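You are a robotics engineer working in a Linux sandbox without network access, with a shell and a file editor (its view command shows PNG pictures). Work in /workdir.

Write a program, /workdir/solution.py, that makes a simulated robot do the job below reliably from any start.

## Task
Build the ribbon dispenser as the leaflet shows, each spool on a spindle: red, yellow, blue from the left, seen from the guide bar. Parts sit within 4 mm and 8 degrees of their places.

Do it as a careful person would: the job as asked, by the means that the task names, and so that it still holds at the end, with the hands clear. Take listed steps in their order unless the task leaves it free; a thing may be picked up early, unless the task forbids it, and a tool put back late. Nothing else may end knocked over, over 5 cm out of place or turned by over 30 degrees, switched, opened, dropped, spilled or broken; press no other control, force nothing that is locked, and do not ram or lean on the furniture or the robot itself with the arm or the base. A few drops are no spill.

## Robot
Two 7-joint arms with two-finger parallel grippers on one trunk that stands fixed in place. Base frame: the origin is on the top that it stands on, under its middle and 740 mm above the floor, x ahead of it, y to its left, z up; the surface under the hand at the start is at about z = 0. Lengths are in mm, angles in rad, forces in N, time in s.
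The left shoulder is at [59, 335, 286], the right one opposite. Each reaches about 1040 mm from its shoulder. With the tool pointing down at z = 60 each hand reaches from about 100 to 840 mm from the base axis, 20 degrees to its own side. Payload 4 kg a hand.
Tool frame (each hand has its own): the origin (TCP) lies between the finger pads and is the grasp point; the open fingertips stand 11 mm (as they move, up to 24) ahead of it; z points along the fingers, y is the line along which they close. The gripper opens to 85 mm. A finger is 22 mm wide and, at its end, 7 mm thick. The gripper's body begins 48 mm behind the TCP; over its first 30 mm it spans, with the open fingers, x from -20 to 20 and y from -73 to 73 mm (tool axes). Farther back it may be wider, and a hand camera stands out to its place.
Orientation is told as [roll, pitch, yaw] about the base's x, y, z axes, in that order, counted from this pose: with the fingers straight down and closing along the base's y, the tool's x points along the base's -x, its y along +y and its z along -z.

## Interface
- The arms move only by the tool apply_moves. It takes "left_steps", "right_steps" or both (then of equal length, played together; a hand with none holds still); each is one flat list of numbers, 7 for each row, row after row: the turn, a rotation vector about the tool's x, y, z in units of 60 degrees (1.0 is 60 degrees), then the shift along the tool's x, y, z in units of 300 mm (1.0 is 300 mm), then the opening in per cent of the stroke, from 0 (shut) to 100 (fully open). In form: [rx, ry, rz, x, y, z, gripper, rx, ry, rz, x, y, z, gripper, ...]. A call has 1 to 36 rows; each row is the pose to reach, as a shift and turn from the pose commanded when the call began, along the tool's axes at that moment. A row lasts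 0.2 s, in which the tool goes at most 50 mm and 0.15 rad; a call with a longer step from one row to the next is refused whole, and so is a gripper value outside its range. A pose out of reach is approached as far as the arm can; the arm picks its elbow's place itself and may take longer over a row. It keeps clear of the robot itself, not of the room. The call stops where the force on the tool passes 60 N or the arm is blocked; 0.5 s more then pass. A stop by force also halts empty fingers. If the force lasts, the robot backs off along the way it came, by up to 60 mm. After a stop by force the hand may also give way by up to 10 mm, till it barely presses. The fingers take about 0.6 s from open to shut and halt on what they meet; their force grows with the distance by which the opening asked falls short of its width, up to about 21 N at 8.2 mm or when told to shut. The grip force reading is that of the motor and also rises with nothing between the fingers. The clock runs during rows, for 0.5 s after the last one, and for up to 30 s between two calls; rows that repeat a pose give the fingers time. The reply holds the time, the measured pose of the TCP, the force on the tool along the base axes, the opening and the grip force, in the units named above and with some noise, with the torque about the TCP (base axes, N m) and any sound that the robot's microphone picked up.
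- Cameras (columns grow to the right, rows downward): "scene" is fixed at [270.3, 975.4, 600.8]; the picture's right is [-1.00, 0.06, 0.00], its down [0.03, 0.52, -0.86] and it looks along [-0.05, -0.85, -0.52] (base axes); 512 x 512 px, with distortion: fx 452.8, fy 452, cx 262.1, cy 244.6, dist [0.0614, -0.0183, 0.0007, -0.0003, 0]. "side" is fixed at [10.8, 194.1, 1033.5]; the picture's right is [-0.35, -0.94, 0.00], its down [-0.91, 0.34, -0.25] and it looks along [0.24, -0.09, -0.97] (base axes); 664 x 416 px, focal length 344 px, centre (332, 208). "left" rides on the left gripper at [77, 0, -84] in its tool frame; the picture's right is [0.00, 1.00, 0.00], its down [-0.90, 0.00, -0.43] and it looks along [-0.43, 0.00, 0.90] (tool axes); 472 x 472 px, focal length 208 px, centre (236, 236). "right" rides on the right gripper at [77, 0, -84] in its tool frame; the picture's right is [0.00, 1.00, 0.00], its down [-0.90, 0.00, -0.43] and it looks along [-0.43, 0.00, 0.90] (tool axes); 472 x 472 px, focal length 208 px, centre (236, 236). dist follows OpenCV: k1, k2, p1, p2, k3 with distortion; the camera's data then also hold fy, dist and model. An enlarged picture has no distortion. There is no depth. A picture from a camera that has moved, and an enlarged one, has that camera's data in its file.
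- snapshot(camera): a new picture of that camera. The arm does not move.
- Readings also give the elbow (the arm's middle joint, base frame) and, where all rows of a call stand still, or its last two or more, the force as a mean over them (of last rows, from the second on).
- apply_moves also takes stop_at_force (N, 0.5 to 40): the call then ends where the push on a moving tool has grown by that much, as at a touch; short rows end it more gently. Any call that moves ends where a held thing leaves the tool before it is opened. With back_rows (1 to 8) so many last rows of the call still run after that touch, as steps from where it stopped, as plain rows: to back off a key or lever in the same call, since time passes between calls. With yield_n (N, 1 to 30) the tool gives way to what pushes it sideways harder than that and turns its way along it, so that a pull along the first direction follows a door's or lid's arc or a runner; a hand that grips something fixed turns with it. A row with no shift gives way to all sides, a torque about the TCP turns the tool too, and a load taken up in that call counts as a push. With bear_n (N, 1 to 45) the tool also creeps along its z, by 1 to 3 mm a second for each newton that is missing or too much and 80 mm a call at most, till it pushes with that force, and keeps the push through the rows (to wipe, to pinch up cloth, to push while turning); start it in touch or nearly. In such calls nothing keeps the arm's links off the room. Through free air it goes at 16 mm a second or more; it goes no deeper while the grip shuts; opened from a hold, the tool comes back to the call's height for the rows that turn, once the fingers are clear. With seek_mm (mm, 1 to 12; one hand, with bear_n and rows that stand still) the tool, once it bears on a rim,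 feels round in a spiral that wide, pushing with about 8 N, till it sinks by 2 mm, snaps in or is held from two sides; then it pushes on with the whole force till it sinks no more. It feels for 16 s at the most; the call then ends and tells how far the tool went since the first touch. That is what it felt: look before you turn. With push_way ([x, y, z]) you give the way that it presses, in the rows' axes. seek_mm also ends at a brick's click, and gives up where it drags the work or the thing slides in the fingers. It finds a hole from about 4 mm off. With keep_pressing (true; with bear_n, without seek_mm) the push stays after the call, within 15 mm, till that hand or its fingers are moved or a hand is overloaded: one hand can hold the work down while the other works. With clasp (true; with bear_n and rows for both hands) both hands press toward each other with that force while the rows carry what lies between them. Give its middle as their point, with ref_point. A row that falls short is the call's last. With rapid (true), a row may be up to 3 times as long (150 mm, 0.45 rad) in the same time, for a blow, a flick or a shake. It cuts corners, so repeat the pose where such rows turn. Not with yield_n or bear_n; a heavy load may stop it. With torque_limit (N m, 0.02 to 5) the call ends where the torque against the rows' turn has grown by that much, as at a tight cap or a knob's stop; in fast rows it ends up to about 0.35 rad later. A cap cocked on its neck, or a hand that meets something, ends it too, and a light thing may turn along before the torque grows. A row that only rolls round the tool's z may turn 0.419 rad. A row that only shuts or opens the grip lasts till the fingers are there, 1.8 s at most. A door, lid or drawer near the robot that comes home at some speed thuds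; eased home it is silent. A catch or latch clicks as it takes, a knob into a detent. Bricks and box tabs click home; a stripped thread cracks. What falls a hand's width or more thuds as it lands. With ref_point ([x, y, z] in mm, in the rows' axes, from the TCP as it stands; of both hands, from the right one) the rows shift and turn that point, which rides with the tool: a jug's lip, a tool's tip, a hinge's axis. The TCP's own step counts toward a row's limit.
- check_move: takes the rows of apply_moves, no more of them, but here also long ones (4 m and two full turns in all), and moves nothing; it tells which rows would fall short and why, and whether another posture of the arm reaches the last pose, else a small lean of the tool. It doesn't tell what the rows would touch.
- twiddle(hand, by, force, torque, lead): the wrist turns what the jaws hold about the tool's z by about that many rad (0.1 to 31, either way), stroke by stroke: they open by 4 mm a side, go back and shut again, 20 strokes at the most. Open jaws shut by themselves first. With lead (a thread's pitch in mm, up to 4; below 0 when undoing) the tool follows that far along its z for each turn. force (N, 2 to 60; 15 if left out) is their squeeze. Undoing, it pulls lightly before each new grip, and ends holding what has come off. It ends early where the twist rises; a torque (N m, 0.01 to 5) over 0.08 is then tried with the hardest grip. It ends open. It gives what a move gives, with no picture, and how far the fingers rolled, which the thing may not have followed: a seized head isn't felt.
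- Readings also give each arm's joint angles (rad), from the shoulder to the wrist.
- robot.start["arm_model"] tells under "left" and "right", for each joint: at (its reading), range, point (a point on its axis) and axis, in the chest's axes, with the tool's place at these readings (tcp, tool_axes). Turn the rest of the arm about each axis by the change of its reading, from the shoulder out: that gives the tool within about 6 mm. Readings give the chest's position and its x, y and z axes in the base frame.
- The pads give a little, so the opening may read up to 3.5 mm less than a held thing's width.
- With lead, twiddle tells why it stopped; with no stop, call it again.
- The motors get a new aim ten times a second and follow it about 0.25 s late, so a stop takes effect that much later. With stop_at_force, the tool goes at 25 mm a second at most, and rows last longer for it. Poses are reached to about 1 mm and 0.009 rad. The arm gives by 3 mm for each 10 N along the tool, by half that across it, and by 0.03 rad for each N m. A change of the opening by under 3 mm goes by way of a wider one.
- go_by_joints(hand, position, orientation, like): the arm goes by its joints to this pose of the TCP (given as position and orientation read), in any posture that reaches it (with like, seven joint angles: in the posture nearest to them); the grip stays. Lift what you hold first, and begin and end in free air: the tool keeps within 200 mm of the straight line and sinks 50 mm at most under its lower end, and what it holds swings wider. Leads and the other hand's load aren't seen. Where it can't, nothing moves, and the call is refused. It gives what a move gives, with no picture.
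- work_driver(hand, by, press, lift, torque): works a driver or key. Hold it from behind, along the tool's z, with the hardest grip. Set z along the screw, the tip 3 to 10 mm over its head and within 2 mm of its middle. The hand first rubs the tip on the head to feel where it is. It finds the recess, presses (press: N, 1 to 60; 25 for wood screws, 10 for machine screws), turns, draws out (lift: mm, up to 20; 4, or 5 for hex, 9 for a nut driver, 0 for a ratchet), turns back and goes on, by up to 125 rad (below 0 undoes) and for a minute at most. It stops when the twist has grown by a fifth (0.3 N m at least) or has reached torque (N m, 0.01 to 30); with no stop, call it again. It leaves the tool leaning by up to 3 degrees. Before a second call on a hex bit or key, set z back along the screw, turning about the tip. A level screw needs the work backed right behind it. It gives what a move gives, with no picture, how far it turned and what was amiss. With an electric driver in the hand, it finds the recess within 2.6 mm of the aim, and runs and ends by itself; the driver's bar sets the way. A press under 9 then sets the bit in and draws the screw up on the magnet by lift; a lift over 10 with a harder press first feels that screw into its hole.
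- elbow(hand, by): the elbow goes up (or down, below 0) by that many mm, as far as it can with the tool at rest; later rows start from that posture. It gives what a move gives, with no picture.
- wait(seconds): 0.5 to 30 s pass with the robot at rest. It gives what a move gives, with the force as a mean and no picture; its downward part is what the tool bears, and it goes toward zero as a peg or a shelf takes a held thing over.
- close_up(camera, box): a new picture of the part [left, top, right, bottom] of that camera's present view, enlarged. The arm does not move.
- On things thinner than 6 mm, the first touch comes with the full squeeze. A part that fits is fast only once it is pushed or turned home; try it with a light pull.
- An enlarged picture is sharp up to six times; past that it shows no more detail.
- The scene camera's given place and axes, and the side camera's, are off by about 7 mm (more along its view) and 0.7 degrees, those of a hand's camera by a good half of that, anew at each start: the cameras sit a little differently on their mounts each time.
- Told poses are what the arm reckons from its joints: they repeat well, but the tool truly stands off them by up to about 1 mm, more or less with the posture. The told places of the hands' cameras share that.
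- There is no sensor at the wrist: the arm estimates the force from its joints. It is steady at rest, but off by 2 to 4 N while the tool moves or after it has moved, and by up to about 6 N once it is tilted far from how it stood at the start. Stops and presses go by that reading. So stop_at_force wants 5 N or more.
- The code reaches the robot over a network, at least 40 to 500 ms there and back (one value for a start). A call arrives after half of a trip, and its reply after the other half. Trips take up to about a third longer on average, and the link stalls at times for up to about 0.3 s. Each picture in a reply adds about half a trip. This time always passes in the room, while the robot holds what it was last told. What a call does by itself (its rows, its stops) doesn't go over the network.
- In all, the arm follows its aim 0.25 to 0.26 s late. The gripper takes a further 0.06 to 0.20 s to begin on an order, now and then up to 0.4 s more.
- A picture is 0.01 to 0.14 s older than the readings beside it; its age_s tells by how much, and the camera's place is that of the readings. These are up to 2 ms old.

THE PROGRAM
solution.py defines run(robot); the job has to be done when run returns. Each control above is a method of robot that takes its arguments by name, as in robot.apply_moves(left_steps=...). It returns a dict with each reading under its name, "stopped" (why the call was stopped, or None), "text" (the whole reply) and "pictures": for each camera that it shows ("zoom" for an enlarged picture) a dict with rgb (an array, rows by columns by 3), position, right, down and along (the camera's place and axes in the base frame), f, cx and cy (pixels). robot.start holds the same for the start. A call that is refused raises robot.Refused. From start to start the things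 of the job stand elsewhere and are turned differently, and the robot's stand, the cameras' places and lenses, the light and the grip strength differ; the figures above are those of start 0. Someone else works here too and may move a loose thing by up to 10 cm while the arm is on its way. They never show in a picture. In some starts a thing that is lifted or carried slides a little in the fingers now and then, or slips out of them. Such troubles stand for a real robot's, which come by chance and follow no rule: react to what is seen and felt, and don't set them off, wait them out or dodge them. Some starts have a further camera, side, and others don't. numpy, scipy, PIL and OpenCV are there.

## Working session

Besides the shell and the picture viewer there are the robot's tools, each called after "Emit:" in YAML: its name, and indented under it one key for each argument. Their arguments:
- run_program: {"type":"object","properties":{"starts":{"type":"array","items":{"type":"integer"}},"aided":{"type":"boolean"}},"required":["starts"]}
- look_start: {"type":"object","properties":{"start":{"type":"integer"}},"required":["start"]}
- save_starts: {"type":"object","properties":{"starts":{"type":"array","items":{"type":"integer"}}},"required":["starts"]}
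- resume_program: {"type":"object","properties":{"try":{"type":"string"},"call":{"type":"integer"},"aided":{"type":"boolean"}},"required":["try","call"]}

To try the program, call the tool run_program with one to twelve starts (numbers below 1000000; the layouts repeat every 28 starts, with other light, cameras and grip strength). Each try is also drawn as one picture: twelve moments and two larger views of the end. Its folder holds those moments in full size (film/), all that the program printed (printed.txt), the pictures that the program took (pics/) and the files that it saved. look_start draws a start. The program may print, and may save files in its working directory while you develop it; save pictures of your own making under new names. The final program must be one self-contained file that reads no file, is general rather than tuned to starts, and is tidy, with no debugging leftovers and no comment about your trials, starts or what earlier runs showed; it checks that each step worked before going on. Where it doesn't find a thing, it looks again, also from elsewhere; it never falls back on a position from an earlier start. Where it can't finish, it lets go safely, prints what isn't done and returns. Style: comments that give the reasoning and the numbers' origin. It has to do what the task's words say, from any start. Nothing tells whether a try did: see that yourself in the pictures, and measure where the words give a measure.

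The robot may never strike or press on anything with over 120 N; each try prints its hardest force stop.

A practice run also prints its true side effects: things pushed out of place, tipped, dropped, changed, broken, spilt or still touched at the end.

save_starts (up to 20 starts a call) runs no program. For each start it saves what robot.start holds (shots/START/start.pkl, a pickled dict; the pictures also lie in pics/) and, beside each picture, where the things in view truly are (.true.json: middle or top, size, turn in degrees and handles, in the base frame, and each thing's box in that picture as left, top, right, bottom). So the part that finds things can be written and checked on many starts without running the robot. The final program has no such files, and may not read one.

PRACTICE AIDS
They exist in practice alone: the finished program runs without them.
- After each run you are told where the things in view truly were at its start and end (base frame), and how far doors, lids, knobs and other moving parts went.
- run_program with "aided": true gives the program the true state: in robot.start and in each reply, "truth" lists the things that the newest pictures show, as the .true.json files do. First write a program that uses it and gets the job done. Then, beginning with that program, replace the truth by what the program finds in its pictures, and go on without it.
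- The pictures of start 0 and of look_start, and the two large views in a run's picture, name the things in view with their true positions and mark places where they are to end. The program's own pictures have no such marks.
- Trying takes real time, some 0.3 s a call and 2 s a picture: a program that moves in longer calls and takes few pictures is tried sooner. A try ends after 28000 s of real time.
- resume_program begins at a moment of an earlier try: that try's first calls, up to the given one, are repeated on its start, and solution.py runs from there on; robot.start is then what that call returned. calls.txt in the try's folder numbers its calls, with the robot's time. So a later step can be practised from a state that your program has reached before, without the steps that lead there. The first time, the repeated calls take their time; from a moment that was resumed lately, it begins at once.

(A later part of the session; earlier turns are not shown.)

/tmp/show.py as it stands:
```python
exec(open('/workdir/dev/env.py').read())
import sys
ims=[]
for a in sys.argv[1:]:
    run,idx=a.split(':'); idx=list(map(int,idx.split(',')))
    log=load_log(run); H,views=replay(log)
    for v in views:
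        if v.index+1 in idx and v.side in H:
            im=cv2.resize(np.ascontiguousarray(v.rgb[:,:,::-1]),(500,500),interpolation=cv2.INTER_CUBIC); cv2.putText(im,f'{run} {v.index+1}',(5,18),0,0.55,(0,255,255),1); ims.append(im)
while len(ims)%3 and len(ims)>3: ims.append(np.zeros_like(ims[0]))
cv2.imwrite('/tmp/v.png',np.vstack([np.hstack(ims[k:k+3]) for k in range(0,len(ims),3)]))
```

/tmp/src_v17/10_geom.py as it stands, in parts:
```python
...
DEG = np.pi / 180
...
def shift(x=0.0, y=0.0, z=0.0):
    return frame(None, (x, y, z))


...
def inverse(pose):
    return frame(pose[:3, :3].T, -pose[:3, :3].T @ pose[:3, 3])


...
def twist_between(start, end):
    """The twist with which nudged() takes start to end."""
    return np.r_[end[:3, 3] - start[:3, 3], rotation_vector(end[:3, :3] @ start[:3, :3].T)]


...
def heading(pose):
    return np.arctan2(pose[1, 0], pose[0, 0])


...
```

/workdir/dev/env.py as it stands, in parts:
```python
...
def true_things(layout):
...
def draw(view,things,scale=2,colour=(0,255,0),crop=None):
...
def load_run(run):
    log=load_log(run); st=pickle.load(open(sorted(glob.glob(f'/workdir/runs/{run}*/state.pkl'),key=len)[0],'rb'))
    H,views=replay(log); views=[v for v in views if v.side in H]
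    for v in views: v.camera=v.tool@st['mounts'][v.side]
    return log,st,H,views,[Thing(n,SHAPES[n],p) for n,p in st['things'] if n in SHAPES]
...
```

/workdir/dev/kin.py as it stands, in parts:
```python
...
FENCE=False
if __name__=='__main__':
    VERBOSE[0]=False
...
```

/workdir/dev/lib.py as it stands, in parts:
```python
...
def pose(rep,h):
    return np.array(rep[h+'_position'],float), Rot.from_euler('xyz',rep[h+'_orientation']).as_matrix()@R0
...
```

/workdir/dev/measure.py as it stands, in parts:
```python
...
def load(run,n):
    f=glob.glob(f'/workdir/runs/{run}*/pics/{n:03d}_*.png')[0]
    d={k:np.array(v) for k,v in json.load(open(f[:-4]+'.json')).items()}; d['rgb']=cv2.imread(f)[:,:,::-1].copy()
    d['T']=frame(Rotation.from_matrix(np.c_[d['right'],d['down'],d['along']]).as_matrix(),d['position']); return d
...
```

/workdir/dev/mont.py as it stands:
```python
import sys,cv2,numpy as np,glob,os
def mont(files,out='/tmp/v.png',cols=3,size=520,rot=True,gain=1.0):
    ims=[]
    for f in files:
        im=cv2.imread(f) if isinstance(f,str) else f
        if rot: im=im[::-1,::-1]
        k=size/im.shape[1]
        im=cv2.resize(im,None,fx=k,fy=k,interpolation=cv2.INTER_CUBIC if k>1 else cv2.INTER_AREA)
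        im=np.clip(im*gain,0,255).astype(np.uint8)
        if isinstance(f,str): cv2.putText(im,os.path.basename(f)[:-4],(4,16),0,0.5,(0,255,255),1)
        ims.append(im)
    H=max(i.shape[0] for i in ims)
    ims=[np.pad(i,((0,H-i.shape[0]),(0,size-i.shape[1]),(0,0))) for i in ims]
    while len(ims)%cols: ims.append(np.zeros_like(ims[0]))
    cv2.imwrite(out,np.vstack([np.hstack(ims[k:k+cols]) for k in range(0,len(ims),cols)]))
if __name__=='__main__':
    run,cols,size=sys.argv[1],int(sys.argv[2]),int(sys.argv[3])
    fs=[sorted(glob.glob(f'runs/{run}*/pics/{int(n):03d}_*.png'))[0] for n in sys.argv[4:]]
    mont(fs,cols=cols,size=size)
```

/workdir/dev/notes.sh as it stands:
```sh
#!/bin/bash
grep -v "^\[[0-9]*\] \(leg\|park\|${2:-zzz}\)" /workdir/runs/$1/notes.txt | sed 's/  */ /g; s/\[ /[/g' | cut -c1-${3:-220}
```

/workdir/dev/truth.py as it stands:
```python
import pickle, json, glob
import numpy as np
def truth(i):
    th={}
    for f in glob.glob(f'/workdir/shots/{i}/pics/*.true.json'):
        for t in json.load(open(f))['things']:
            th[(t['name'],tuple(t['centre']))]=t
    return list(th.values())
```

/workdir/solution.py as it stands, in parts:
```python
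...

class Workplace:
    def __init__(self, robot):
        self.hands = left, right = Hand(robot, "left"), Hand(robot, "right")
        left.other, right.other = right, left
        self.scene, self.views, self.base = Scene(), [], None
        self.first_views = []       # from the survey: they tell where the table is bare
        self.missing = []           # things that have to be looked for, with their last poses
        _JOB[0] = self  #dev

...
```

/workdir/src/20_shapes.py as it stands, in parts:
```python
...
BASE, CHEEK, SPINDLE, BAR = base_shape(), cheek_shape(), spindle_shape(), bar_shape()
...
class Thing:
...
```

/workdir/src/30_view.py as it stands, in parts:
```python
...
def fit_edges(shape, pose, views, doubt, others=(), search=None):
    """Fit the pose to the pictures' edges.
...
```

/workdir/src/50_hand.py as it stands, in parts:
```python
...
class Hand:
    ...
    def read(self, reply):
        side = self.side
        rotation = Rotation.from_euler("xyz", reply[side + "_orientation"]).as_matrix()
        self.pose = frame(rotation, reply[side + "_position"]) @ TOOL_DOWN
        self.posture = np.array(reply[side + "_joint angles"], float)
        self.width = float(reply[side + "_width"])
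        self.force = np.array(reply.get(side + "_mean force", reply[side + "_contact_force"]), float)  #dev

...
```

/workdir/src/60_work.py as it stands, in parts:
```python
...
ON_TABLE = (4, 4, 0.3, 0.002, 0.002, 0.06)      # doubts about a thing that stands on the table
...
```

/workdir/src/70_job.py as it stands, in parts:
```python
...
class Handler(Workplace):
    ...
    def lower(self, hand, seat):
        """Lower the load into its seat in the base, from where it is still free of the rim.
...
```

View /tmp/v.png

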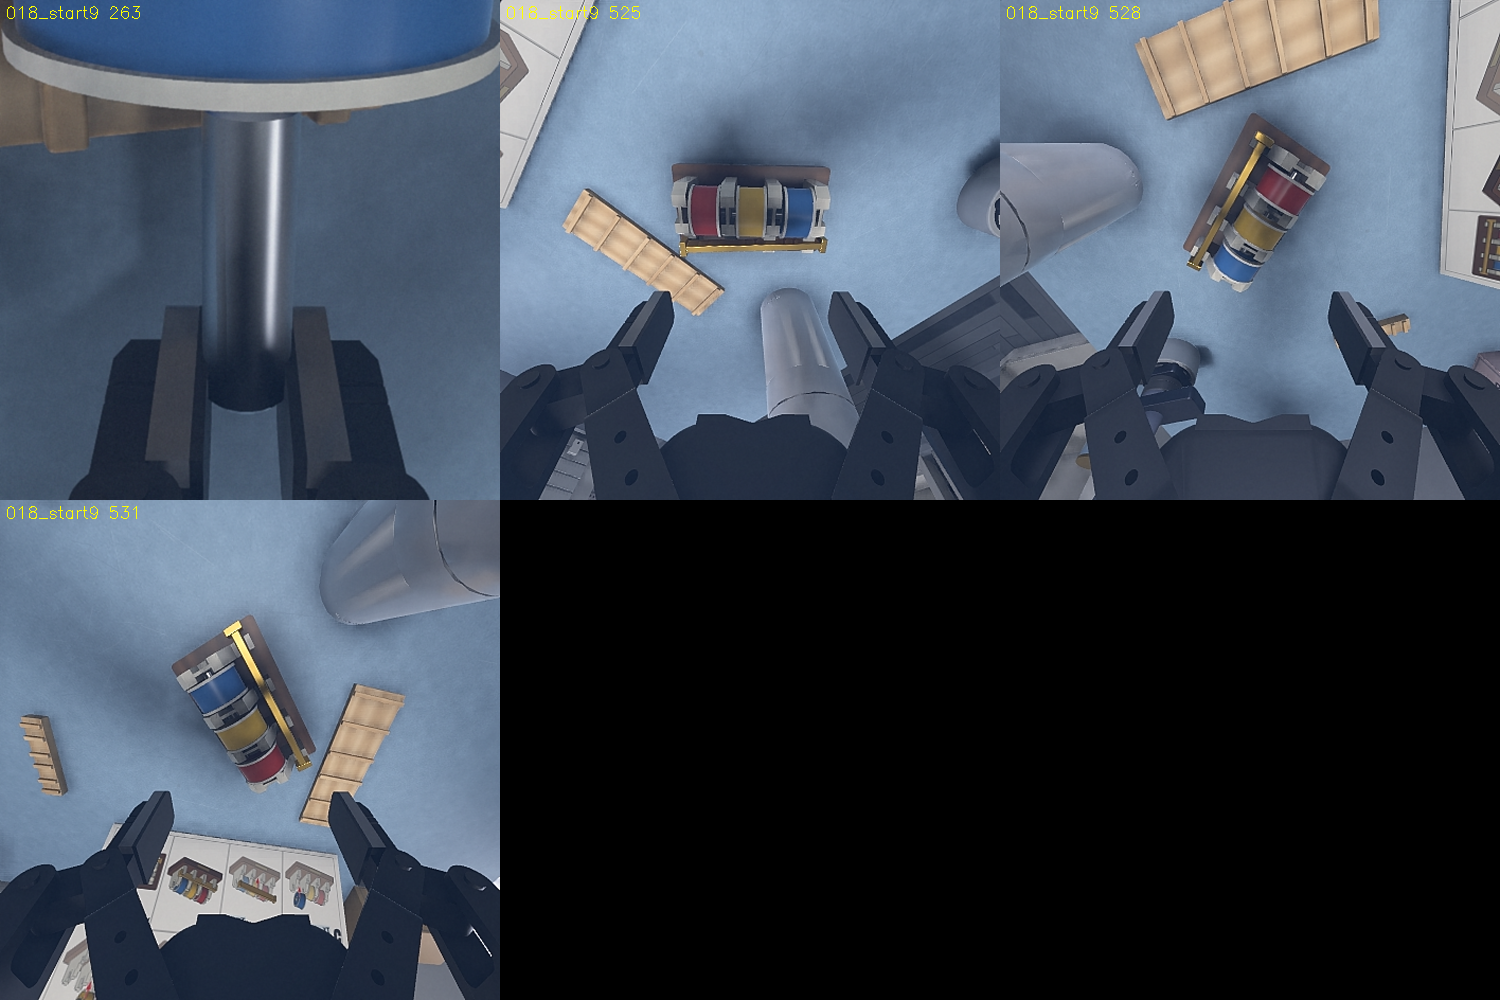

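```bash
cd /workdir; python3 /tmp/show.py 018_start9:507,511,514,522,526,529,532,264,260
```

```text
(no output)
```

View /tmp/v.png

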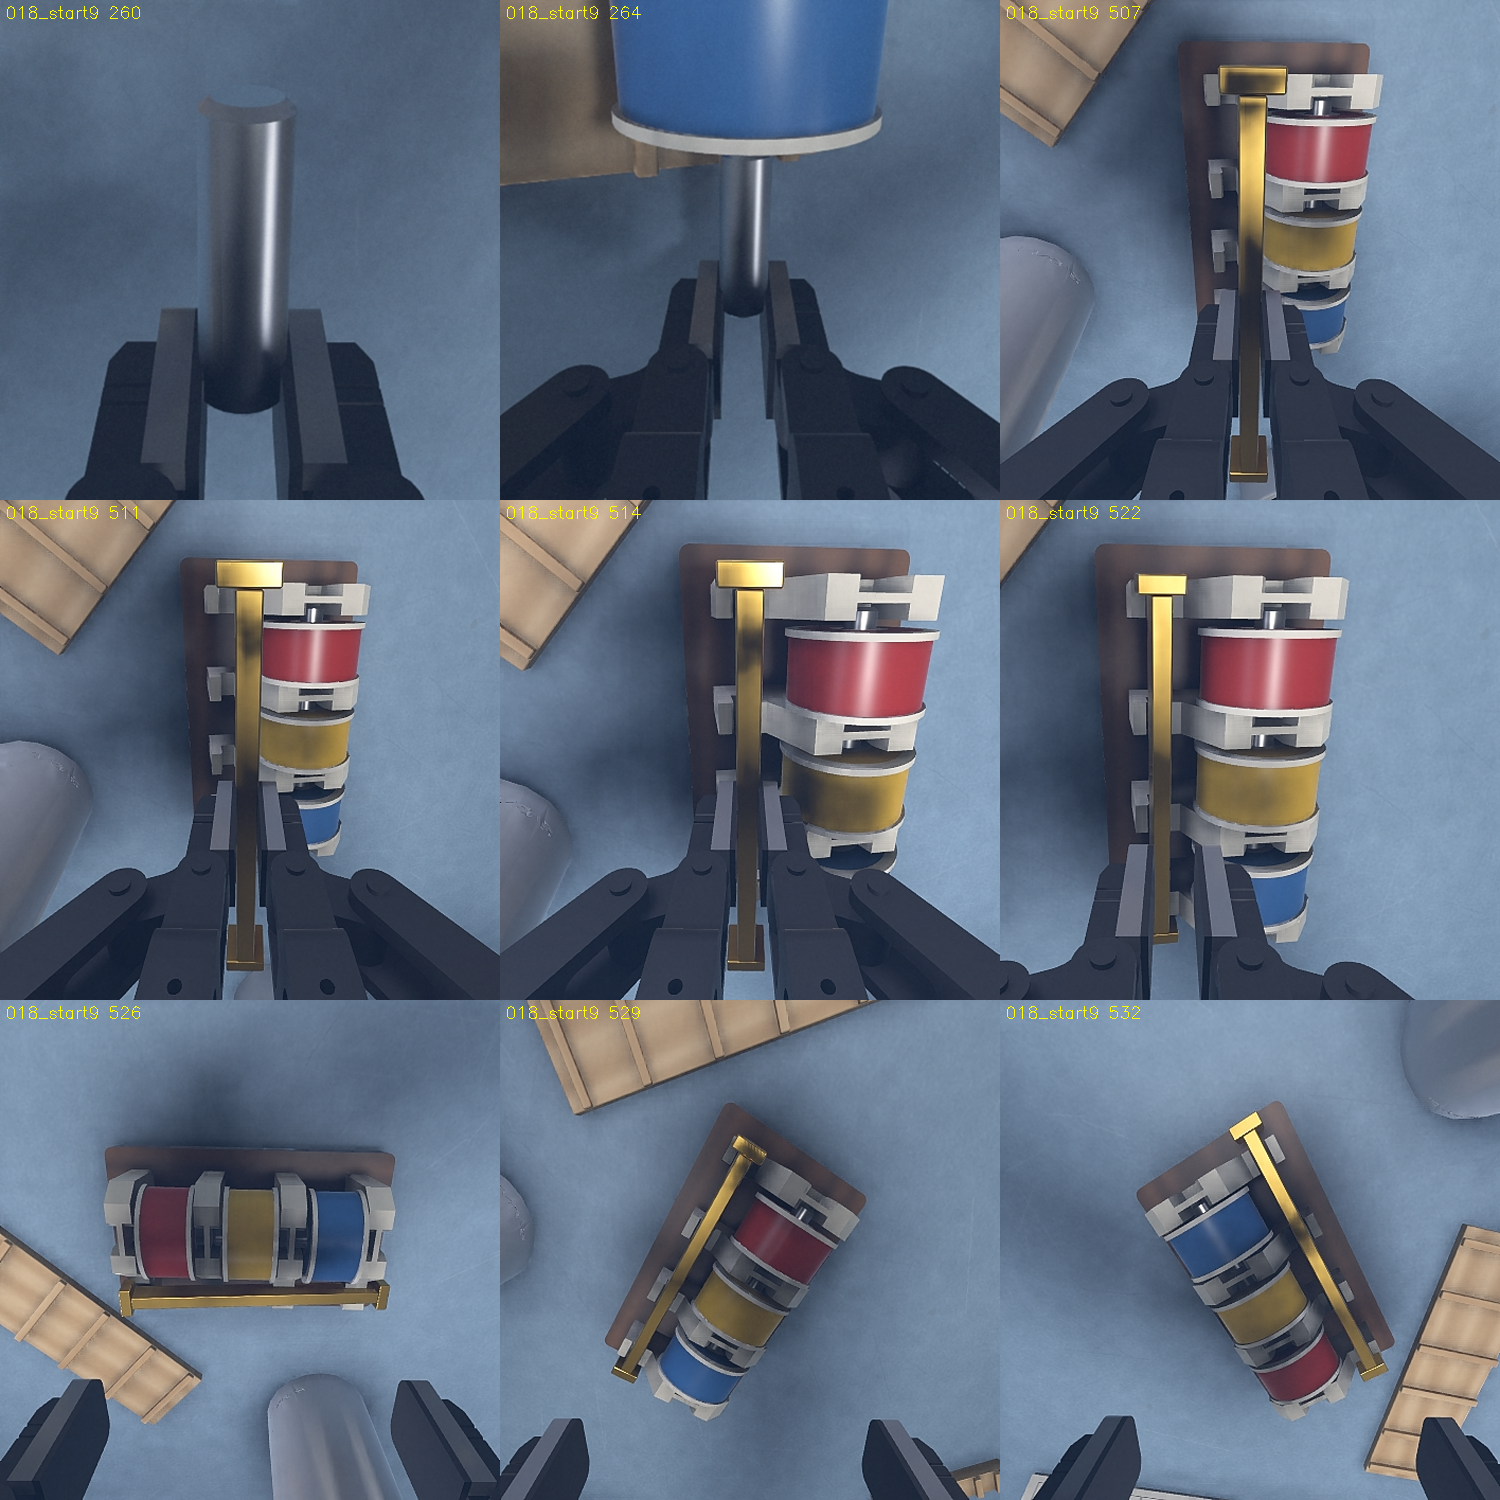

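```bash
cd /workdir; cat > /tmp/t1.py <<'E'
exec(open('/workdir/dev/env.py').read())
log,st,H,views,things=load_run('018_start9')
V={v.index+1:v for v in views}
tb=[t for t in true_things(9) if t.name=='bar'][0]
print('true',tb.pose[:3,3],heading(tb.pose)/DEG)
for i in (498,500):
    v=V[i]
    for dx in (-9,-6,-3,0,3,6,9):
        f=fit_edges(BAR,tb.pose@shift(dx),[v],ON_TABLE,[])
        print(i,dx,round(f.support,2),f.count,(inverse(tb.pose)@f.pose)[:3,3])
tool=[r for m,k,r in log[:502] if 'right_position' in r][-1]
h=H['right']; h.read(tool); inhand=inverse(h.pose)@tb.pose
print('true in hand',inhand)
ims=[draw(V[i],[tb],1.2) for i in (498,500)]
for i in (507,511,514):
    v=V[i]
    for dx in (-6,-3,0,3,6):
      for ry in (0,):
        p=v.tool@inhand@shift(dx)
        f=fit_edges(BAR,p,[v],(3,3,3,.05,.05,.05),[])
        print(i,dx,round(f.support,2),f.count,twist_between(inhand,inverse(v.tool)@f.pose)*(1,1,1,1e3,1e3,1e3))
    ims.append(draw(v,[Thing('b',BAR,v.tool@inhand)],1.2))
ims.append(ims[0]*0)
cv2.imwrite('/tmp/v.png',np.vstack([np.hstack(ims[:3]),np.hstack(ims[3:])]))
E
python3 /tmp/t1.py; grep "find bar" runs/018_start9/notes.txt
```

```text
true [430. 123.  10.] 94.0
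498 -9 0.84 411 [-7.78  0.18 -0.04]
498 -6 0.88 408 [-5.57  0.18 -0.04]
498 -3 0.94 408 [-0.84  0.09  0.36]
498 0 0.98 419 [ 0.27  0.11 -0.23]
498 3 0.95 419 [ 1.16  0.12 -0.25]
498 6 0.85 412 [ 6.78  0.04 -0.2 ]
498 9 0.85 412 [ 6.85  0.05 -0.23]
500 -9 0.77 318 [-8.33  0.16  0.62]
500 -6 0.81 326 [-5.57  0.16  0.08]
500 -3 0.86 325 [-1.76  0.18  0.71]
500 0 0.91 299 [ 0.38  0.18 -0.32]
500 3 0.84 308 [ 2.41  0.16 -0.54]
500 6 0.75 308 [ 6.69  0.13 -0.12]
500 9 0.76 306 [ 6.83  0.13 -0.19]
true in hand [[-1.    0.01 -0.   -5.63]
 [ 0.01  1.   -0.01 -0.51]
 [ 0.   -0.01 -1.   27.23]
 [ 0.    0.    0.    1.  ]]
507 -6 0.72 239 [  6.35   0.32   2.32  40.44 -34.49   5.01]
507 -3 0.86 250 [  4.55   1.02   0.72 -35.83 -43.98   4.25]
507 0 0.97 194 [ -1.33   0.95   3.98  -9.99 -39.36   5.54]
507 3 0.81 187 [-2.94  0.76  1.18 -6.26  3.95  3.26]
507 6 0.79 238 [ -6.58   1.15   2.43 -36.16 -31.95   4.02]
511 -6 0.83 237 [  5.91   0.28   2.    35.05 -26.75   4.71]
511 -3 0.86 184 [  3.07   0.61   1.74   3.48 -45.46   4.8 ]
511 0 0.94 224 [ -0.95   0.3    2.08  34.57 -19.33   4.69]
511 3 0.89 183 [-3.18  0.51  1.36 12.07  3.61  4.45]
511 6 0.87 236 [ -7.73   1.05   3.76 -37.51 -42.66   3.77]
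514 -6 0.79 241 [ 6.22  0.35 -0.57 37.89  4.53  3.72]
514 -3 0.87 241 [  2.41   1.     0.14 -33.85 -18.78   3.75]
514 0 0.96 228 [ -0.79   1.03   1.24 -35.78  -7.96   3.73]
514 3 0.87 188 [ -2.51   1.19  -2.49 -40.4   47.19   6.3 ]
514 6 0.82 237 [ -5.7    1.    -1.64 -22.6   14.14   4.31]
[35] find bar [430.25 123.26   9.06  93.73] [(1.11, 0.95, 1063), (1.11, 0.95, 1062), (0.6, 0.65, 317)]
```

View /tmp/v.png

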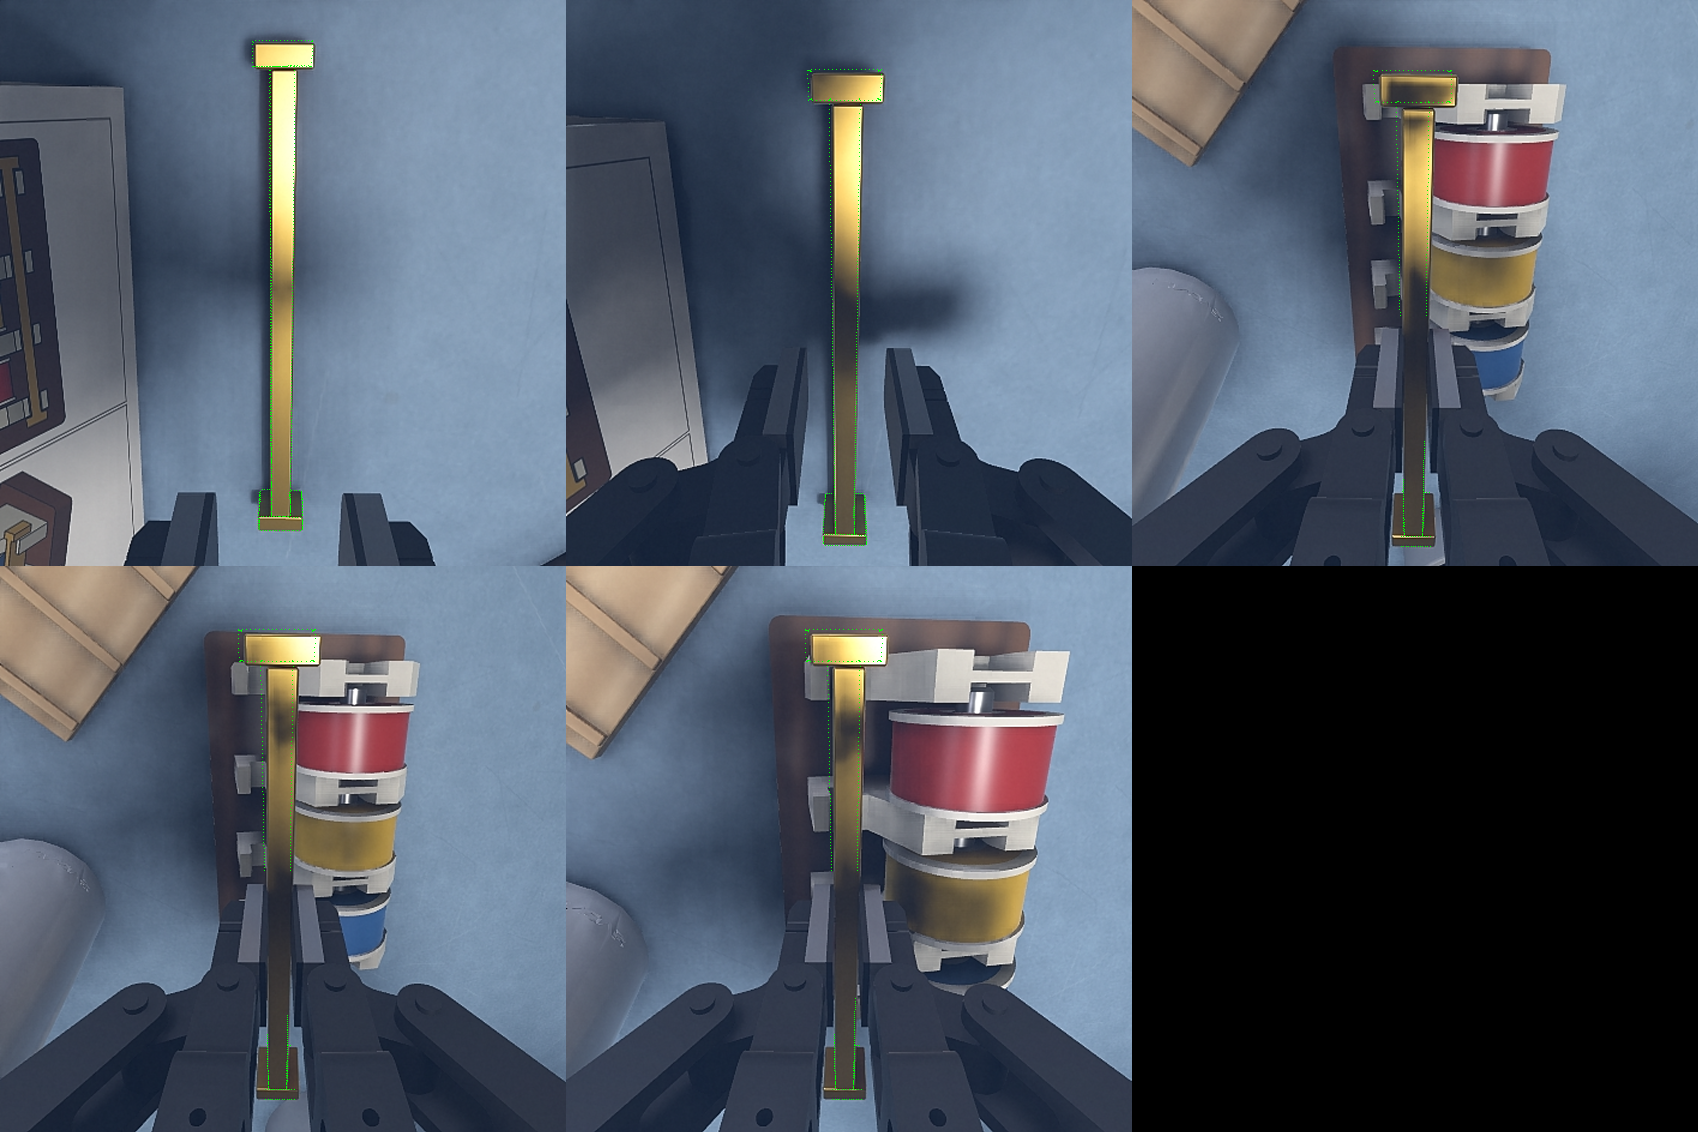

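```bash
cd /workdir; grep "load free spindle" runs/018_start9/notes.txt | cut -c1-120 | sed 's/  */ /g' | head -30; cat dev/build.py; cat dev/rec*.py 2>/dev/null | head -80; ls dev; ls runs | tail -30
```

```text
[143] load free spindle 0.88 0.9 220 [-0.1 -0.2 0.43 -0.37 -7.28 1.25]
[146] load free spindle 0.92 0.9 146 [ -0.48 -0.05 0.77 0.12 -15.76 -3.15]
[201] load free spindle 0.95 0.97 219 [ 0.2 -0.08 0.47 -0.69 -8.08 14.16]
[204] load free spindle 0.97 0.94 144 [ 0.02 -0.06 -0.16 -0.24 -3.66 3.84]
[260] load free spindle 0.87 0.81 215 [-0.52 -0.47 0.75 -1.09 -9.95 11.92]
[263] load free spindle 0.73 0.75 150 [ 0.17 0.07 -0.41 -0.01 3.59 3.32]
[269] load free spindle 0.86 0.85 227 [ 2.7 -0.58 -5.57 0. 166.6 -2.71]
[279] load free spindle 0.76 0.76 219 [-0.04 -0.14 0.07 -0.13 0.68 -0.87]
[283] load free spindle 0.72 0.71 175 [ -3.11 -0.14 5.58 -1.02 -93.67 5. ]
[293] load free spindle 0.93 0.94 227 [ 3.79 -0.5 -6.67 0.19 127.76 -8.18]
[295] load free spindle 0.82 0.82 218 [ 0.25 -0.01 -0.56 0.02 7.27 -0.55]
[314] load free spindle 0.89 0.91 215 [ -0.5 -0.36 1.22 -1.19 -14.67 15.76]
[317] load free spindle 0.76 0.8 171 [ -1.71 -0.09 2.76 -1.63 -61.32 13.29]
[323] load free spindle 0.55 0.88 230 [ 3.63 -0.63 -6.49 0.18 125.1 0.53]
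[333] load free spindle 0.81 0.81 215 [-0.16 -0.13 0.39 0.01 -1.96 -3.64]
[336] load free spindle 0.68 0.7 165 [ -1.14 0. 1.52 0.31 -48.55 -3.09]
[346] load free spindle 0.96 0.96 221 [-0.04 0.04 -0.8 0.28 63.57 -6.5 ]
[348] load free spindle 0.8 0.8 221 [ 0.21 0. -0.42 0.11 8.25 -3.39]
[367] load free spindle 0.85 0.88 222 [ -0.3 0.03 1.6 0.24 -14.39 -4.12]
[370] load free spindle 0.74 0.76 189 [ -0.92 0.03 1.41 0.14 -38.61 -3.12]
[376] load free spindle 0.89 0.9 231 [ 3.44 -0.49 -6.04 0.14 163.64 -5.19]
[386] load free spindle 0.82 0.82 222 [-0.07 -0.04 0.16 -0.09 1.13 1.78]
[389] load free spindle 0.76 0.79 180 [ -0.72 0.07 0.83 0.24 -37.94 -5.89]
[399] load free spindle 0.69 0.94 230 [ 4.62 -0.4 -6.43 0.12 37.53 -5.89]
[401] load free spindle 0.8 0.8 225 [ 0.26 0.04 -0.62 0.08 7.26 -0.77]
[420] load free spindle 0.92 0.93 218 [-0.33 -0.29 1.05 -0.43 -4.42 1.85]
[423] load free spindle 0.75 0.71 161 [ 0.2 0.08 -0.49 0.13 2.49 -0.01]
[427] load free spindle 0.49 0.57 195 [ -2.87 0.15 3.77 -3.22 -24.14 11.77]
[430] load free spindle 0.82 0.82 221 [ 0.45 0.15 -0.91 0.2 13.64 -3.01]
[449] load free spindle 0.83 0.88 216 [-0.28 -0.36 1.24 -1.12 -6. 16.8 ]
import glob,sys
src=''.join(open(f).read() for f in sorted(glob.glob('/workdir/src/*.py')))
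if len(sys.argv)>1:
    src+='\n'+open('/workdir/dev/recorder.py').read()
    if sys.argv[1]!='-': src+='\n'+open(sys.argv[1]).read()
    src+='\n_run=run\ndef run(robot):\n    _recorded(_run,robot)\n'
open('/workdir/solution.py','w').write(src)
import pickle as _pickle, time as _time, traceback as _tb
class _Rec:
    def __init__(s,robot): s._r=robot; s.start=robot.start; s.Refused=robot.Refused; s.log=[('start',{},robot.start)]
    def __getattr__(s,name):
        def call(**kw):
            if len(s.log)>_MOST[0]: raise RuntimeError('dev call limit')
            try: rep=getattr(s._r,name)(**kw)
            except s._r.Refused as e:
                s.log.append((name,kw,{'refused':str(e)})); raise
            s.log.append((name,kw,rep)); return rep
        return call
_MOST=[900]; _REC=[None]; _JOB=[None]
def _recorded(f,robot):
    r=_Rec(robot); _REC[0]=r; t=_time.time()
    try: f(r)
    except Exception: NOTES.append(_tb.format_exc()); print(_tb.format_exc()[-700:])
    finally:
        _pickle.dump(r.log,open('log.pkl','wb')); open('notes.txt','w').write('\n'.join(NOTES)+'\n')
        j=_JOB[0]
        if j: _pickle.dump(dict(mounts={h.side:h.mount for h in j.hands},parks={h.side:h.park for h in j.hands},fence=j.scene.fence,things=[(t.name,t.pose) for t in j.scene.things]),open('state.pkl','wb'))
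        print('real s',round(_time.time()-t),'cpu',round(_time.process_time()))
build.py
chaos.py
env.py
kin.py
kin2.py
lib.py
measure.py
mont.py
notes.sh
recorder.py
shape0.py
sub.py
truth.py
014_start6
014_start63
014_start92
015_start11
015_start13
015_start29
015_start3
015_start63
015_start92
016_start0
016_start13
016_start7
017_start1
017_start12
017_start14
017_start17
017_start2
017_start20
017_start25
017_start4
017_start5
018_start10
018_start15
018_start16
018_start18
018_start30
018_start32
018_start48
018_start8
018_start9
```

```bash
cd /workdir; mkdir -p /tmp/harvest; cat > dev/harvest.py <<'E'
"""Replay a run with its own program and store the inputs of each close measurement."""
import sys,pickle,os,numpy as np
run=sys.argv[1]
log=pickle.load(open(f'/workdir/runs/{run}/log.pkl','rb'))
ns={'__name__':'sol'}; exec(compile(open(f'/workdir/runs/{run}/solution.py').read(),'sol','exec'),ns)
class Diverged(BaseException): pass
class R:
    class Refused(Exception): pass
    def __init__(s): s.start=log[0][2]; s.k=1
    def __getattr__(s,name):
        def call(**kw):
            if s.k>=len(log) or log[s.k][0]!=name: raise Diverged()
            rep=log[s.k][2]; s.k+=1
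            if 'refused' in rep: raise s.Refused(rep['refused'])
            return rep
        return call
r=R(); out=[]; W=ns['Workplace']; B=ns['Builder']
def dump(t): return (t.name,t.pose.copy())
def state(self,hand=None):
    d=dict(k=r.k,things=[dump(t) for t in self.scene.things],free=[s[0,3] for s in self.free_slots],mounts={h.side:h.mount.copy() for h in self.hands})
    if hand: d.update(side=hand.side,load=hand.load and dump(hand.load),riders=hand.load and [dump(t) for t in hand.load.riders])
    return d
m0=W.measure
def measure(self,hand,thing,doubt=ns['ON_TABLE'],reach=5.0,view=None):
    d=state(self,hand); d.update(kind='measure',thing=dump(thing),index=self.scene.things.index(thing),doubt=doubt,reach=reach,given=view is not None)
    ok=m0(self,hand,thing,doubt,reach,view); d.update(ok=ok,result=thing.pose.copy()); out.append(d); return ok
W.measure=measure
l0=W.measure_load
def measure_load(self,hand,known):
    d=state(self,hand); d.update(kind='load',known=known,width=hand.grasp.width)
    ok=l0(self,hand,known); d.update(ok=ok,result=hand.load.pose.copy(),end=r.k); out.append(d); return ok
W.measure_load=measure_load
i0=B.inspect
def inspect(self):
    d=state(self); d.update(kind='inspect'); out.append(d)
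    try: i0(self)
    finally: d.update(end=r.k,result=[dump(t) for t in self.upper_parts])
B.inspect=inspect
try: ns['_run'](r)
except Diverged: print('diverged',end=' ')
except Exception as e: print(repr(e),end=' ')
print(run,r.k,len(log),len(out))
pickle.dump(out,open(f'/tmp/harvest/{run}.pkl','wb'))
E
export OMP_NUM_THREADS=1 OPENBLAS_NUM_THREADS=1; (time ls runs | grep '^01[678]' | xargs -P2 -I{} python3 dev/harvest.py {} 2>&1 | grep -v '^Trouble\|^The disp\|^Not fin') > /tmp/harvest.log 2>&1 &
sleep 1; bash dev/notes.sh 018_start18 'leg\|find\|review' 170 | sed -n '/take bar/,$p' | head -80
```

```text
[338] take bar right 0.82 0.87 0.5
[341] measure bar 0.99 417 [0.24 -0.37 -0.34 0.41 -1.9 0.39]
[343] measure bar 0.91 330 [-0.21 0.4 0.27 -1.39 -0.31 -3.69]
[345] width 7.9 [-0.05 -0.47 0.49 0. 0. -0. ]
[347] TROUBLE drawing back: the bar has left the fingers
[356] locate bar [((1.01, 0.97, 322), [417.0, 88.0, 10.0]), ((1.01, 0.96, 322), [417.0, 88.0, 10.0]), ((0.96, 0.76, 321), [411.0, 87.0, 9.0]), ((0.96, 0.75, 321), [411.0,
[365] verify bar 0.92 1095 [417.2 87.98 9.86] [0.25 0.39 -0.12 1.57 0.5 2.11]
[365] take bar right 0.79 0.12 0.5
[368] measure bar 0.99 421 [-0.33 0.23 -0.32 -0.24 3.28 -0.65]
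[370] measure bar 0.93 341 [0.3 0.19 0.19 -1.1 0.08 -0.77]
[372] width 7.9 [0.01 -0.19 -0.69 -0. -0. 0. ]
[374] TROUBLE drawing back: the bar has left the fingers
[383] locate bar [((1.07, 0.88, 321), [414.0, 89.0, 10.0]), ((1.07, 0.88, 321), [414.0, 89.0, 10.0]), ((1.02, 0.72, 319), [408.0, 89.0, 9.0]), ((1.02, 0.71, 319), [409.0,
[392] verify bar 0.93 1090 [413.8 89.13 10.35] [-0.35 -0.08 0.29 -1.17 0.5 -1.36]
[392] take bar right 0.79 0.09 0.5
[395] measure bar 1. 421 [0.37 0.22 -0.61 -1.62 2.96 0.08]
[397] measure bar 0.95 341 [0.39 0.45 0.39 0.31 0.43 1.3 ]
[399] width 7.9 [-0.49 0.14 -0.29 -0. 0. 0. ]
[402] TROUBLE the right arm on its way: the bar has left the fingers
[410] locate bar [((1.23, 0.72, 356), [264.0, 74.0, 52.0]), ((0.35, 1.0, 10), [272.0, 77.0, 10.0]), ((0.35, 1.0, 10), [269.0, 76.0, 10.0]), ((0.4, 0.77, 35), [243.0, 71.0
[419] verify bar 0.52 999 [263.52 73.21 50.66] [-0.17 -0.86 -1.09 0.42 -4.55 -55.39]
[419] anyhow [0.9 0.9 0.9 0.9 0.9 0.75 0.76 0.72] 1184
[419] verify free 0.9 1184 [267.75 61.79 65.87] [0.02 0.53 0.85]
[419] END no hand can bring the bar to its place
```

```bash
cd /workdir; cat > /tmp/t2.py <<'E'
import pickle,sys,numpy as np
run=sys.argv[1]; log=pickle.load(open(f'/workdir/runs/{run}/log.pkl','rb'))
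for rng in sys.argv[2:]:
    a,b=map(int,rng.split('-'))
    for i in range(a,b+1):
        m,k,r=log[i]
        s='left' if 'left_steps' in k or k.get('hand')=='left' else 'right'
        if 'time_s' in r and m not in('snapshot','close_up'):
            n=len(k.get(s+'_steps',[]))//7
            print(i+1,m,n,'t',r['time_s'],np.round(r[s+'_position'],1),'w',r[s+'_width'],'g',r[s+'_grasp_force'],'F',r[s+'_contact_force'],r['stopped'],[l for l in r['text'].split('\n') if 'sound' in l.lower() or 'left the' in l])
        else: print(i+1,m)
E
python3 /tmp/t2.py 018_start18 342-348 370-375 397-403; for r in 018_start30 018_start15 018_start16 017_start1; do k=$(grep "take bar" runs/$r/notes.txt | tail -1 | sed 's/\].*//; s/\[//'); echo $r; python3 /tmp/t2.py $r $((k+5))-$((k+12)); done
```

```text
343 close_up
344 apply_moves 1 t 646.2 [416.9  87.8  38.5] w 23.5 g 0.0 F [-0.1, -0.5, -1.7] None []
345 apply_moves 2 t 647.4 [416.9  87.7  38.8] w 7.9 g 24.6 F [0.0, -0.7, -1.6] None []
346 apply_moves 2 t 648.4 [416.4  87.9  58.7] w 7.9 g 24.7 F [-0.8, 1.0, -0.2] None []
347 apply_moves 6 t 650.2 [416.5  88.1 163.9] w 0.0 g 4.7 F [0.5, -1.0, -0.3] None []
348 apply_moves 2 t 651.6 [416.7  88.6 164.1] w 10.8 g 0.1 F [-1.4, -0.9, -0.5] None []
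349 apply_moves 1 t 652.5 [416.6  88.6 164.1] w 10.8 g 0.0 F [-1.3, -1.0, -1.1] None []
371 apply_moves 1 t 707.7 [417.3  88.3  37.9] w 24.0 g 0.2 F [-0.6, 1.9, 0.1] None []
372 apply_moves 2 t 709.1 [417.3  88.2  38. ] w 7.9 g 25.2 F [-1.6, 0.6, 0.1] None []
373 apply_moves 2 t 710.2 [417.2  88.1  58.3] w 7.9 g 25.2 F [-0.9, 1.7, -1.8] None []
374 apply_moves 6 t 712.0 [417.3  88.8 164.3] w 0.0 g 19.4 F [0.5, 1.2, -0.9] None []
375 apply_moves 2 t 713.4 [417.2  88.7 163.9] w 10.8 g 0.2 F [1.7, 1.6, 0.0] None []
376 apply_moves 1 t 714.2 [417.2  88.7 163.9] w 10.8 g 0.1 F [1.2, 1.3, -0.2] None []
398 apply_moves 1 t 778.2 [414.3  90.1  38.9] w 24.4 g 0.0 F [-0.3, 0.7, 1.0] None []
399 apply_moves 2 t 779.6 [414.2  90.   38.8] w 7.9 g 24.6 F [-0.9, 1.9, -0.7] None []
400 apply_moves 2 t 780.6 [415.   90.1  59.4] w 7.9 g 25.0 F [-1.1, 2.8, -3.3] None []
401 apply_moves 6 t 782.4 [414.8  90.3 163.7] w 7.9 g 25.2 F [-1.1, -1.1, -2.9] None []
402 go_by_joints 0 t 795.6 [263.6  71.9 165. ] w 0.0 g 18.7 F [-0.7, 2.3, -1.6] stopped (right hand): the held thing left the tool; the commanded pose is now the measured one ['stopped (right hand): the held thing left the tool; the commanded pose is now the measured one']
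403 apply_moves 2 t 796.8 [263.6  71.9 164.9] w 10.8 g 0.0 F [-1.3, 1.2, -1.6] None []
404 go_by_joints 0 t 798.1 [265.3  67.8 260. ] w 10.8 g 0.1 F [-2.2, 0.1, -1.2] None []
018_start30
369 close_up
370 apply_moves 8 t 684.6 [ 435.  -163.3   53.6] w 24.4 g 0.0 F [0.0, 0.0, 0.4] None []
371 close_up
372 apply_moves 1 t 686.0 [ 435.1 -163.3   37.8] w 24.4 g 0.2 F [0.6, -1.0, 1.0] None []
373 apply_moves 2 t 687.4 [ 435.1 -163.2   37.6] w 8.1 g 21.8 F [0.4, -0.7, 1.2] None []
374 apply_moves 2 t 688.4 [ 435.3 -162.9   58.2] w 8.1 g 21.8 F [0.2, 0.0, -1.0] None []
375 apply_moves 6 t 690.2 [ 434.5 -162.9  164.3] w 8.1 g 21.6 F [0.6, 1.0, -1.3] None []
376 go_by_joints 0 t 699.7 [ 202.8 -209.6  164.3] w 8.1 g 21.2 F [-0.1, 0.0, -0.3] None []
018_start15
386 apply_moves 1 t 831.6 [520.8 182.6  38.1] w 24.2 g 0.0 F [-1.2, 1.3, 0.1] None []
387 apply_moves 2 t 833.1 [520.7 182.7  37.9] w 8.2 g 39.5 F [-1.6, 1.5, 0.3] None []
388 apply_moves 2 t 834.2 [520.6 182.7  58.6] w 8.2 g 39.8 F [0.7, 2.0, -1.4] None []
389 apply_moves 6 t 836.1 [520.7 182.8 164.6] w 8.2 g 39.4 F [-0.7, 1.2, -2.8] None []
390 go_by_joints 0 t 843.5 [276.7 188.5 164.1] w 8.2 g 39.4 F [0.5, -1.4, -2.3] None []
391 apply_moves 3 t 844.8 [276.8 188.6 164.1] w 8.2 g 39.5 F [0.0, -1.4, -2.1] None []
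392 close_up
393 close_up
018_start16
329 apply_moves 1 t 630.4 [ 362.  -144.2   38.3] w 23.7 g 0.0 F [0.4, -0.5, 1.0] None []
330 apply_moves 2 t 631.7 [ 361.8 -144.3   38.5] w 8.1 g 32.1 F [-1.0, 0.0, 0.9] None []
331 apply_moves 2 t 632.8 [ 362.1 -144.5   58.6] w 8.1 g 32.0 F [-0.5, -0.6, -0.2] None []
332 apply_moves 6 t 634.7 [ 362.  -144.1  163.2] w 8.1 g 31.6 F [-1.2, -0.1, -1.0] None []
333 go_by_joints 0 t 637.2 [ 246.8 -291.7  164.8] w 8.1 g 31.5 F [-0.8, -1.1, -0.7] None []
334 apply_moves 3 t 638.6 [ 247.1 -291.5  164.8] w 8.1 g 32.1 F [-1.3, -0.3, -0.8] None []
335 close_up
336 close_up
017_start1
404 apply_moves 1 t 899.0 [357.8 324.   38.7] w 23.9 g 0.1 F [0.8, 0.7, -0.8] None []
405 apply_moves 2 t 900.7 [357.9 323.7  39. ] w 7.9 g 35.5 F [0.7, -0.7, 1.2] None []
406 apply_moves 2 t 902.0 [357.2 324.2  59.6] w 7.9 g 35.7 F [0.4, 0.9, -1.8] None []
407 apply_moves 6 t 904.1 [357.3 324.1 164. ] w 7.9 g 35.8 F [1.3, 1.7, -2.5] None []
408 go_by_joints 0 t 913.3 [288.9 290.5 164.7] w 7.9 g 36.0 F [2.0, 1.2, -1.6] None []
409 apply_moves 3 t 914.7 [289.  290.6 164.7] w 7.9 g 35.4 F [1.9, 1.4, -1.6] None []
410 close_up
411 close_up
```

```bash
cd /workdir; for r in $(ls runs | grep '^01[5678]'); do echo "== $r takes: $(grep -c '] take' runs/$r/notes.txt)"; grep -B1 "TROUBLE.*\(slid\|left the\|not sit\)" runs/$r/notes.txt | grep -v '^--\|leg' | sed 's/  */ /g; s/\[ /[/g' | grep -v "TROUBLE.*slid" | cut -c1-100 | grep "TROUBLE\|load" | head -8; done; cat /tmp/harvest.log
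```

```text
== 015_start11 takes: 12
[61] load cheek 0.91 307 [-0.15 -0.01 3.93 3.14 7.06 -10.4 ]
[136] TROUBLE the right arm on its way: the cheek has left the fingers
[361] TROUBLE drawing back: the bar has left the fingers
[362] TROUBLE drawing back: stopped in row 1 (right hand): the held thing left the tool; the command
== 015_start13 takes: 11
[72] load cheek 0.9 197 [2.15 -0.14 19.4 -3.35 24.16 0.87]
== 015_start29 takes: 11
== 015_start3 takes: 11
== 015_start63 takes: 11
[50] load cheek 0.95 171 [-1.04 -0.32 9.21 5. -12.62 0.6 ]
[93] load cheek 0.84 237 [-4.95 0.09 -1.68 -1.32 -107.95 -4.1 ]
[110] load cheek 0.86 229 [-5.39 -0.15 2.07 1.83 -104.07 4.23]
[137] load cheek 0.84 301 [0.02 0.1 3.6 1.85 -0.67 1.33]
[164] load cheek 0.94 206 [3.64 0.16 2.56 -2.83 71.38 -3.1 ]
== 015_start92 takes: 6
[117] load cheek 0.92 287 [-0.13 0.1 4.04 1.08 -3.26 1.52]
[174] TROUBLE the right arm on its way: the red spool has left the fingers
== 016_start0 takes: 9
[48] TROUBLE the left arm on its way: the cheek has left the fingers
[104] TROUBLE coming down: the cheek has left the fingers
[149] load cheek 0.88 337 [5.5 -0.06 -0.97 1.47 115.23 -1.98]
[292] TROUBLE coming down: the cheek has left the fingers
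[333] TROUBLE the left arm on its way: the cheek has left the fingers
[392] load cheek 0.95 190 [-3.23 -0.52 -0.39 9.46 -68.12 -0.64]
== 016_start13 takes: 23
[92] TROUBLE the right arm on its way: the cheek has left the fingers
[147] load cheek 0.91 192 [1.19 -2.46 20.55 27.73 3.46 -8.69]
[210] load red spool 0.86 289 [-0.76 0.08 20.59 0.08 1.62 -0.74]
[242] load spindle 0.82 92 [0.92 0.1 2.12 0.2 129.91 1.82]
[266] TROUBLE the left arm on its way: the spindle has left the fingers
[351] TROUBLE the left arm on its way: the yellow spool has left the fingers
[390] TROUBLE the left arm on its way: the yellow spool has left the fingers
[559] TROUBLE lining up: the yellow spool has left the fingers
== 016_start7 takes: 4
[99] TROUBLE coming down: the cheek has left the fingers
== 017_start1 takes: 14
[69] load cheek 0.87 298 [0.37 0.1 3.62 -3.66 2.35 -11.59]
[95] TROUBLE drawing back: the cheek has left the fingers
[235] load spindle 0.96 220 [-0.32 -0.09 1.38 0.04 -60.27 -1.8 ]
== 017_start12 takes: 12
== 017_start14 takes: 11
[188] load cheek 0.92 247 [-7.1 -0.09 -1.02 0.39 -143.58 3.86]
== 017_start17 takes: 12
[117] load cheek 0.95 152 [3.44 -0.18 1.22 0.83 64.54 -0.54]
== 017_start2 takes: 18
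[71] load cheek 0.92 239 [0.76 -0.05 5.4 -0.16 6.17 -3. ]
[284] load spindle 0.33 15 [0.79 -8.44 14.66 -0.03 -252.88 0.55]
[284] TROUBLE the spindle does not sit in the fingers as it should
[313] load spindle 1. 24 [0.07 0.12 0.25 0.16 12.1 -0.07]
[313] TROUBLE the spindle does not sit in the fingers as it should
[375] load spindle 0.8 20 [7.99 -5.8 0.44 0.58 -621.89 0.63]
[375] TROUBLE the spindle does not sit in the fingers as it should
[430] load spindle 0.38 16 [-0.85 -8.28 28.36 -0.19 254.3 0.13]
== 017_start20 takes: 16
[195] load spindle 0.98 139 [-0.12 0.19 1.67 -0.86 78.54 -9.08]
[444] load spindle 0.96 145 [-0.05 0.02 1.17 0.05 56.83 0.11]
[524] load spindle 0.96 142 [0.25 0.05 1.06 -0.21 67.55 -2.67]
[832] load spindle 0.97 143 [-0.13 0.03 1.52 0. 69.71 -0.41]
[933] load spindle 0.96 144 [-0.07 0.07 1.11 -0.12 53.05 -2.46]
[1101] load spindle 0.96 143 [-0.06 0.03 1.39 -0.16 68.12 -2.04]
[1111] load spindle 1. 140 [0.08 0.03 2.01 -0.13 99.26 -0.84]
[1154] load spindle 0.96 142 [-0.55 0.02 1.97 0.1 66.26 0.59]
== 017_start25 takes: 12
== 017_start4 takes: 11
[44] TROUBLE drawing back: the cheek has left the fingers
[75] load cheek 0.91 179 [0.67 0.38 19.99 -8.81 0.17 3.39]
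== 017_start5 takes: 17
[68] TROUBLE the right arm on its way: the cheek has left the fingers
[98] load cheek 0.94 314 [-2.4 0.01 6.27 -1.64 -60.52 16.37]
[102] load cheek 0.97 350 [-0.06 -0.01 0.07 0.75 -0.12 0.54]
[104] TROUBLE the cheek has left the fingers
[290] load spindle 0.8 217 [-0.59 0.02 2.91 -0.2 -56.93 2.52]
[390] load spindle 0.99 136 [-0. -0.04 1.14 -0.03 58.35 0.29]
[515] load spindle 0.93 134 [-0.01 -0.06 1.09 -0.01 54.7 0.84]
== 018_start10 takes: 4
[93] TROUBLE drawing back: the cheek has left the fingers
== 018_start15 takes: 12
[187] load spindle 0.83 108 [-3.71 0.02 2.1 0.49 149.57 3.54]
== 018_start16 takes: 11
[46] load cheek 0.96 262 [0.08 -0.13 4.24 1.36 3.23 -3.86]
[175] load red spool 0.89 274 [0.86 0.46 17.95 -0.6 -75.46 1.69]
== 018_start18 takes: 14
[75] load cheek 0.9 262 [0.66 -0.68 4.89 2.86 2.45 -6.23]
[123] TROUBLE the left arm on its way: the cheek has left the fingers
[347] TROUBLE drawing back: the bar has left the fingers
[374] TROUBLE drawing back: the bar has left the fingers
[402] TROUBLE the right arm on its way: the bar has left the fingers
== 018_start30 takes: 13
== 018_start32 takes: 12
[201] load spindle 0.91 214 [-0.07 -0.42 1.82 -0.29 -90.73 -2.8 ]
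[240] load yellow spool 0.82 295 [0.46 -0.22 16.19 4.28 185.96 2.44]
== 018_start48 takes: 11
== 018_start8 takes: 9
[171] load red spool 0.95 628 [-0.54 -0.07 6.69 -0.17 14.38 -2.58]
[197] TROUBLE drawing back: the spindle has left the fingers
== 018_start9 takes: 15
[264] load spindle 0.87 76 [-2.72 0.61 5.83 -0.33 -160.45 6.82]
[269] load spindle 0.86 228 [2.62 -0.57 -5.47 0.05 160.6 -2.8 ]
[284] load spindle 0.81 94 [-3.57 0.58 6.25 -0.32 -120.34 7.08]
[318] load spindle 0.82 91 [-3.71 0.59 6.82 -0.27 -122.09 7.27]
[323] load spindle 0.88 230 [3.63 -0.63 -6.49 0.18 125.1 0.53]
[337] load spindle 0.93 81 [0.25 0.04 0.1 0.05 -66.08 1.53]
[371] load spindle 0.69 95 [-3.37 0.59 5.83 0.69 -165.1 4.54]
[376] load spindle 0.89 231 [3.36 -0.49 -5.81 0.14 162.47 -4.46]
```

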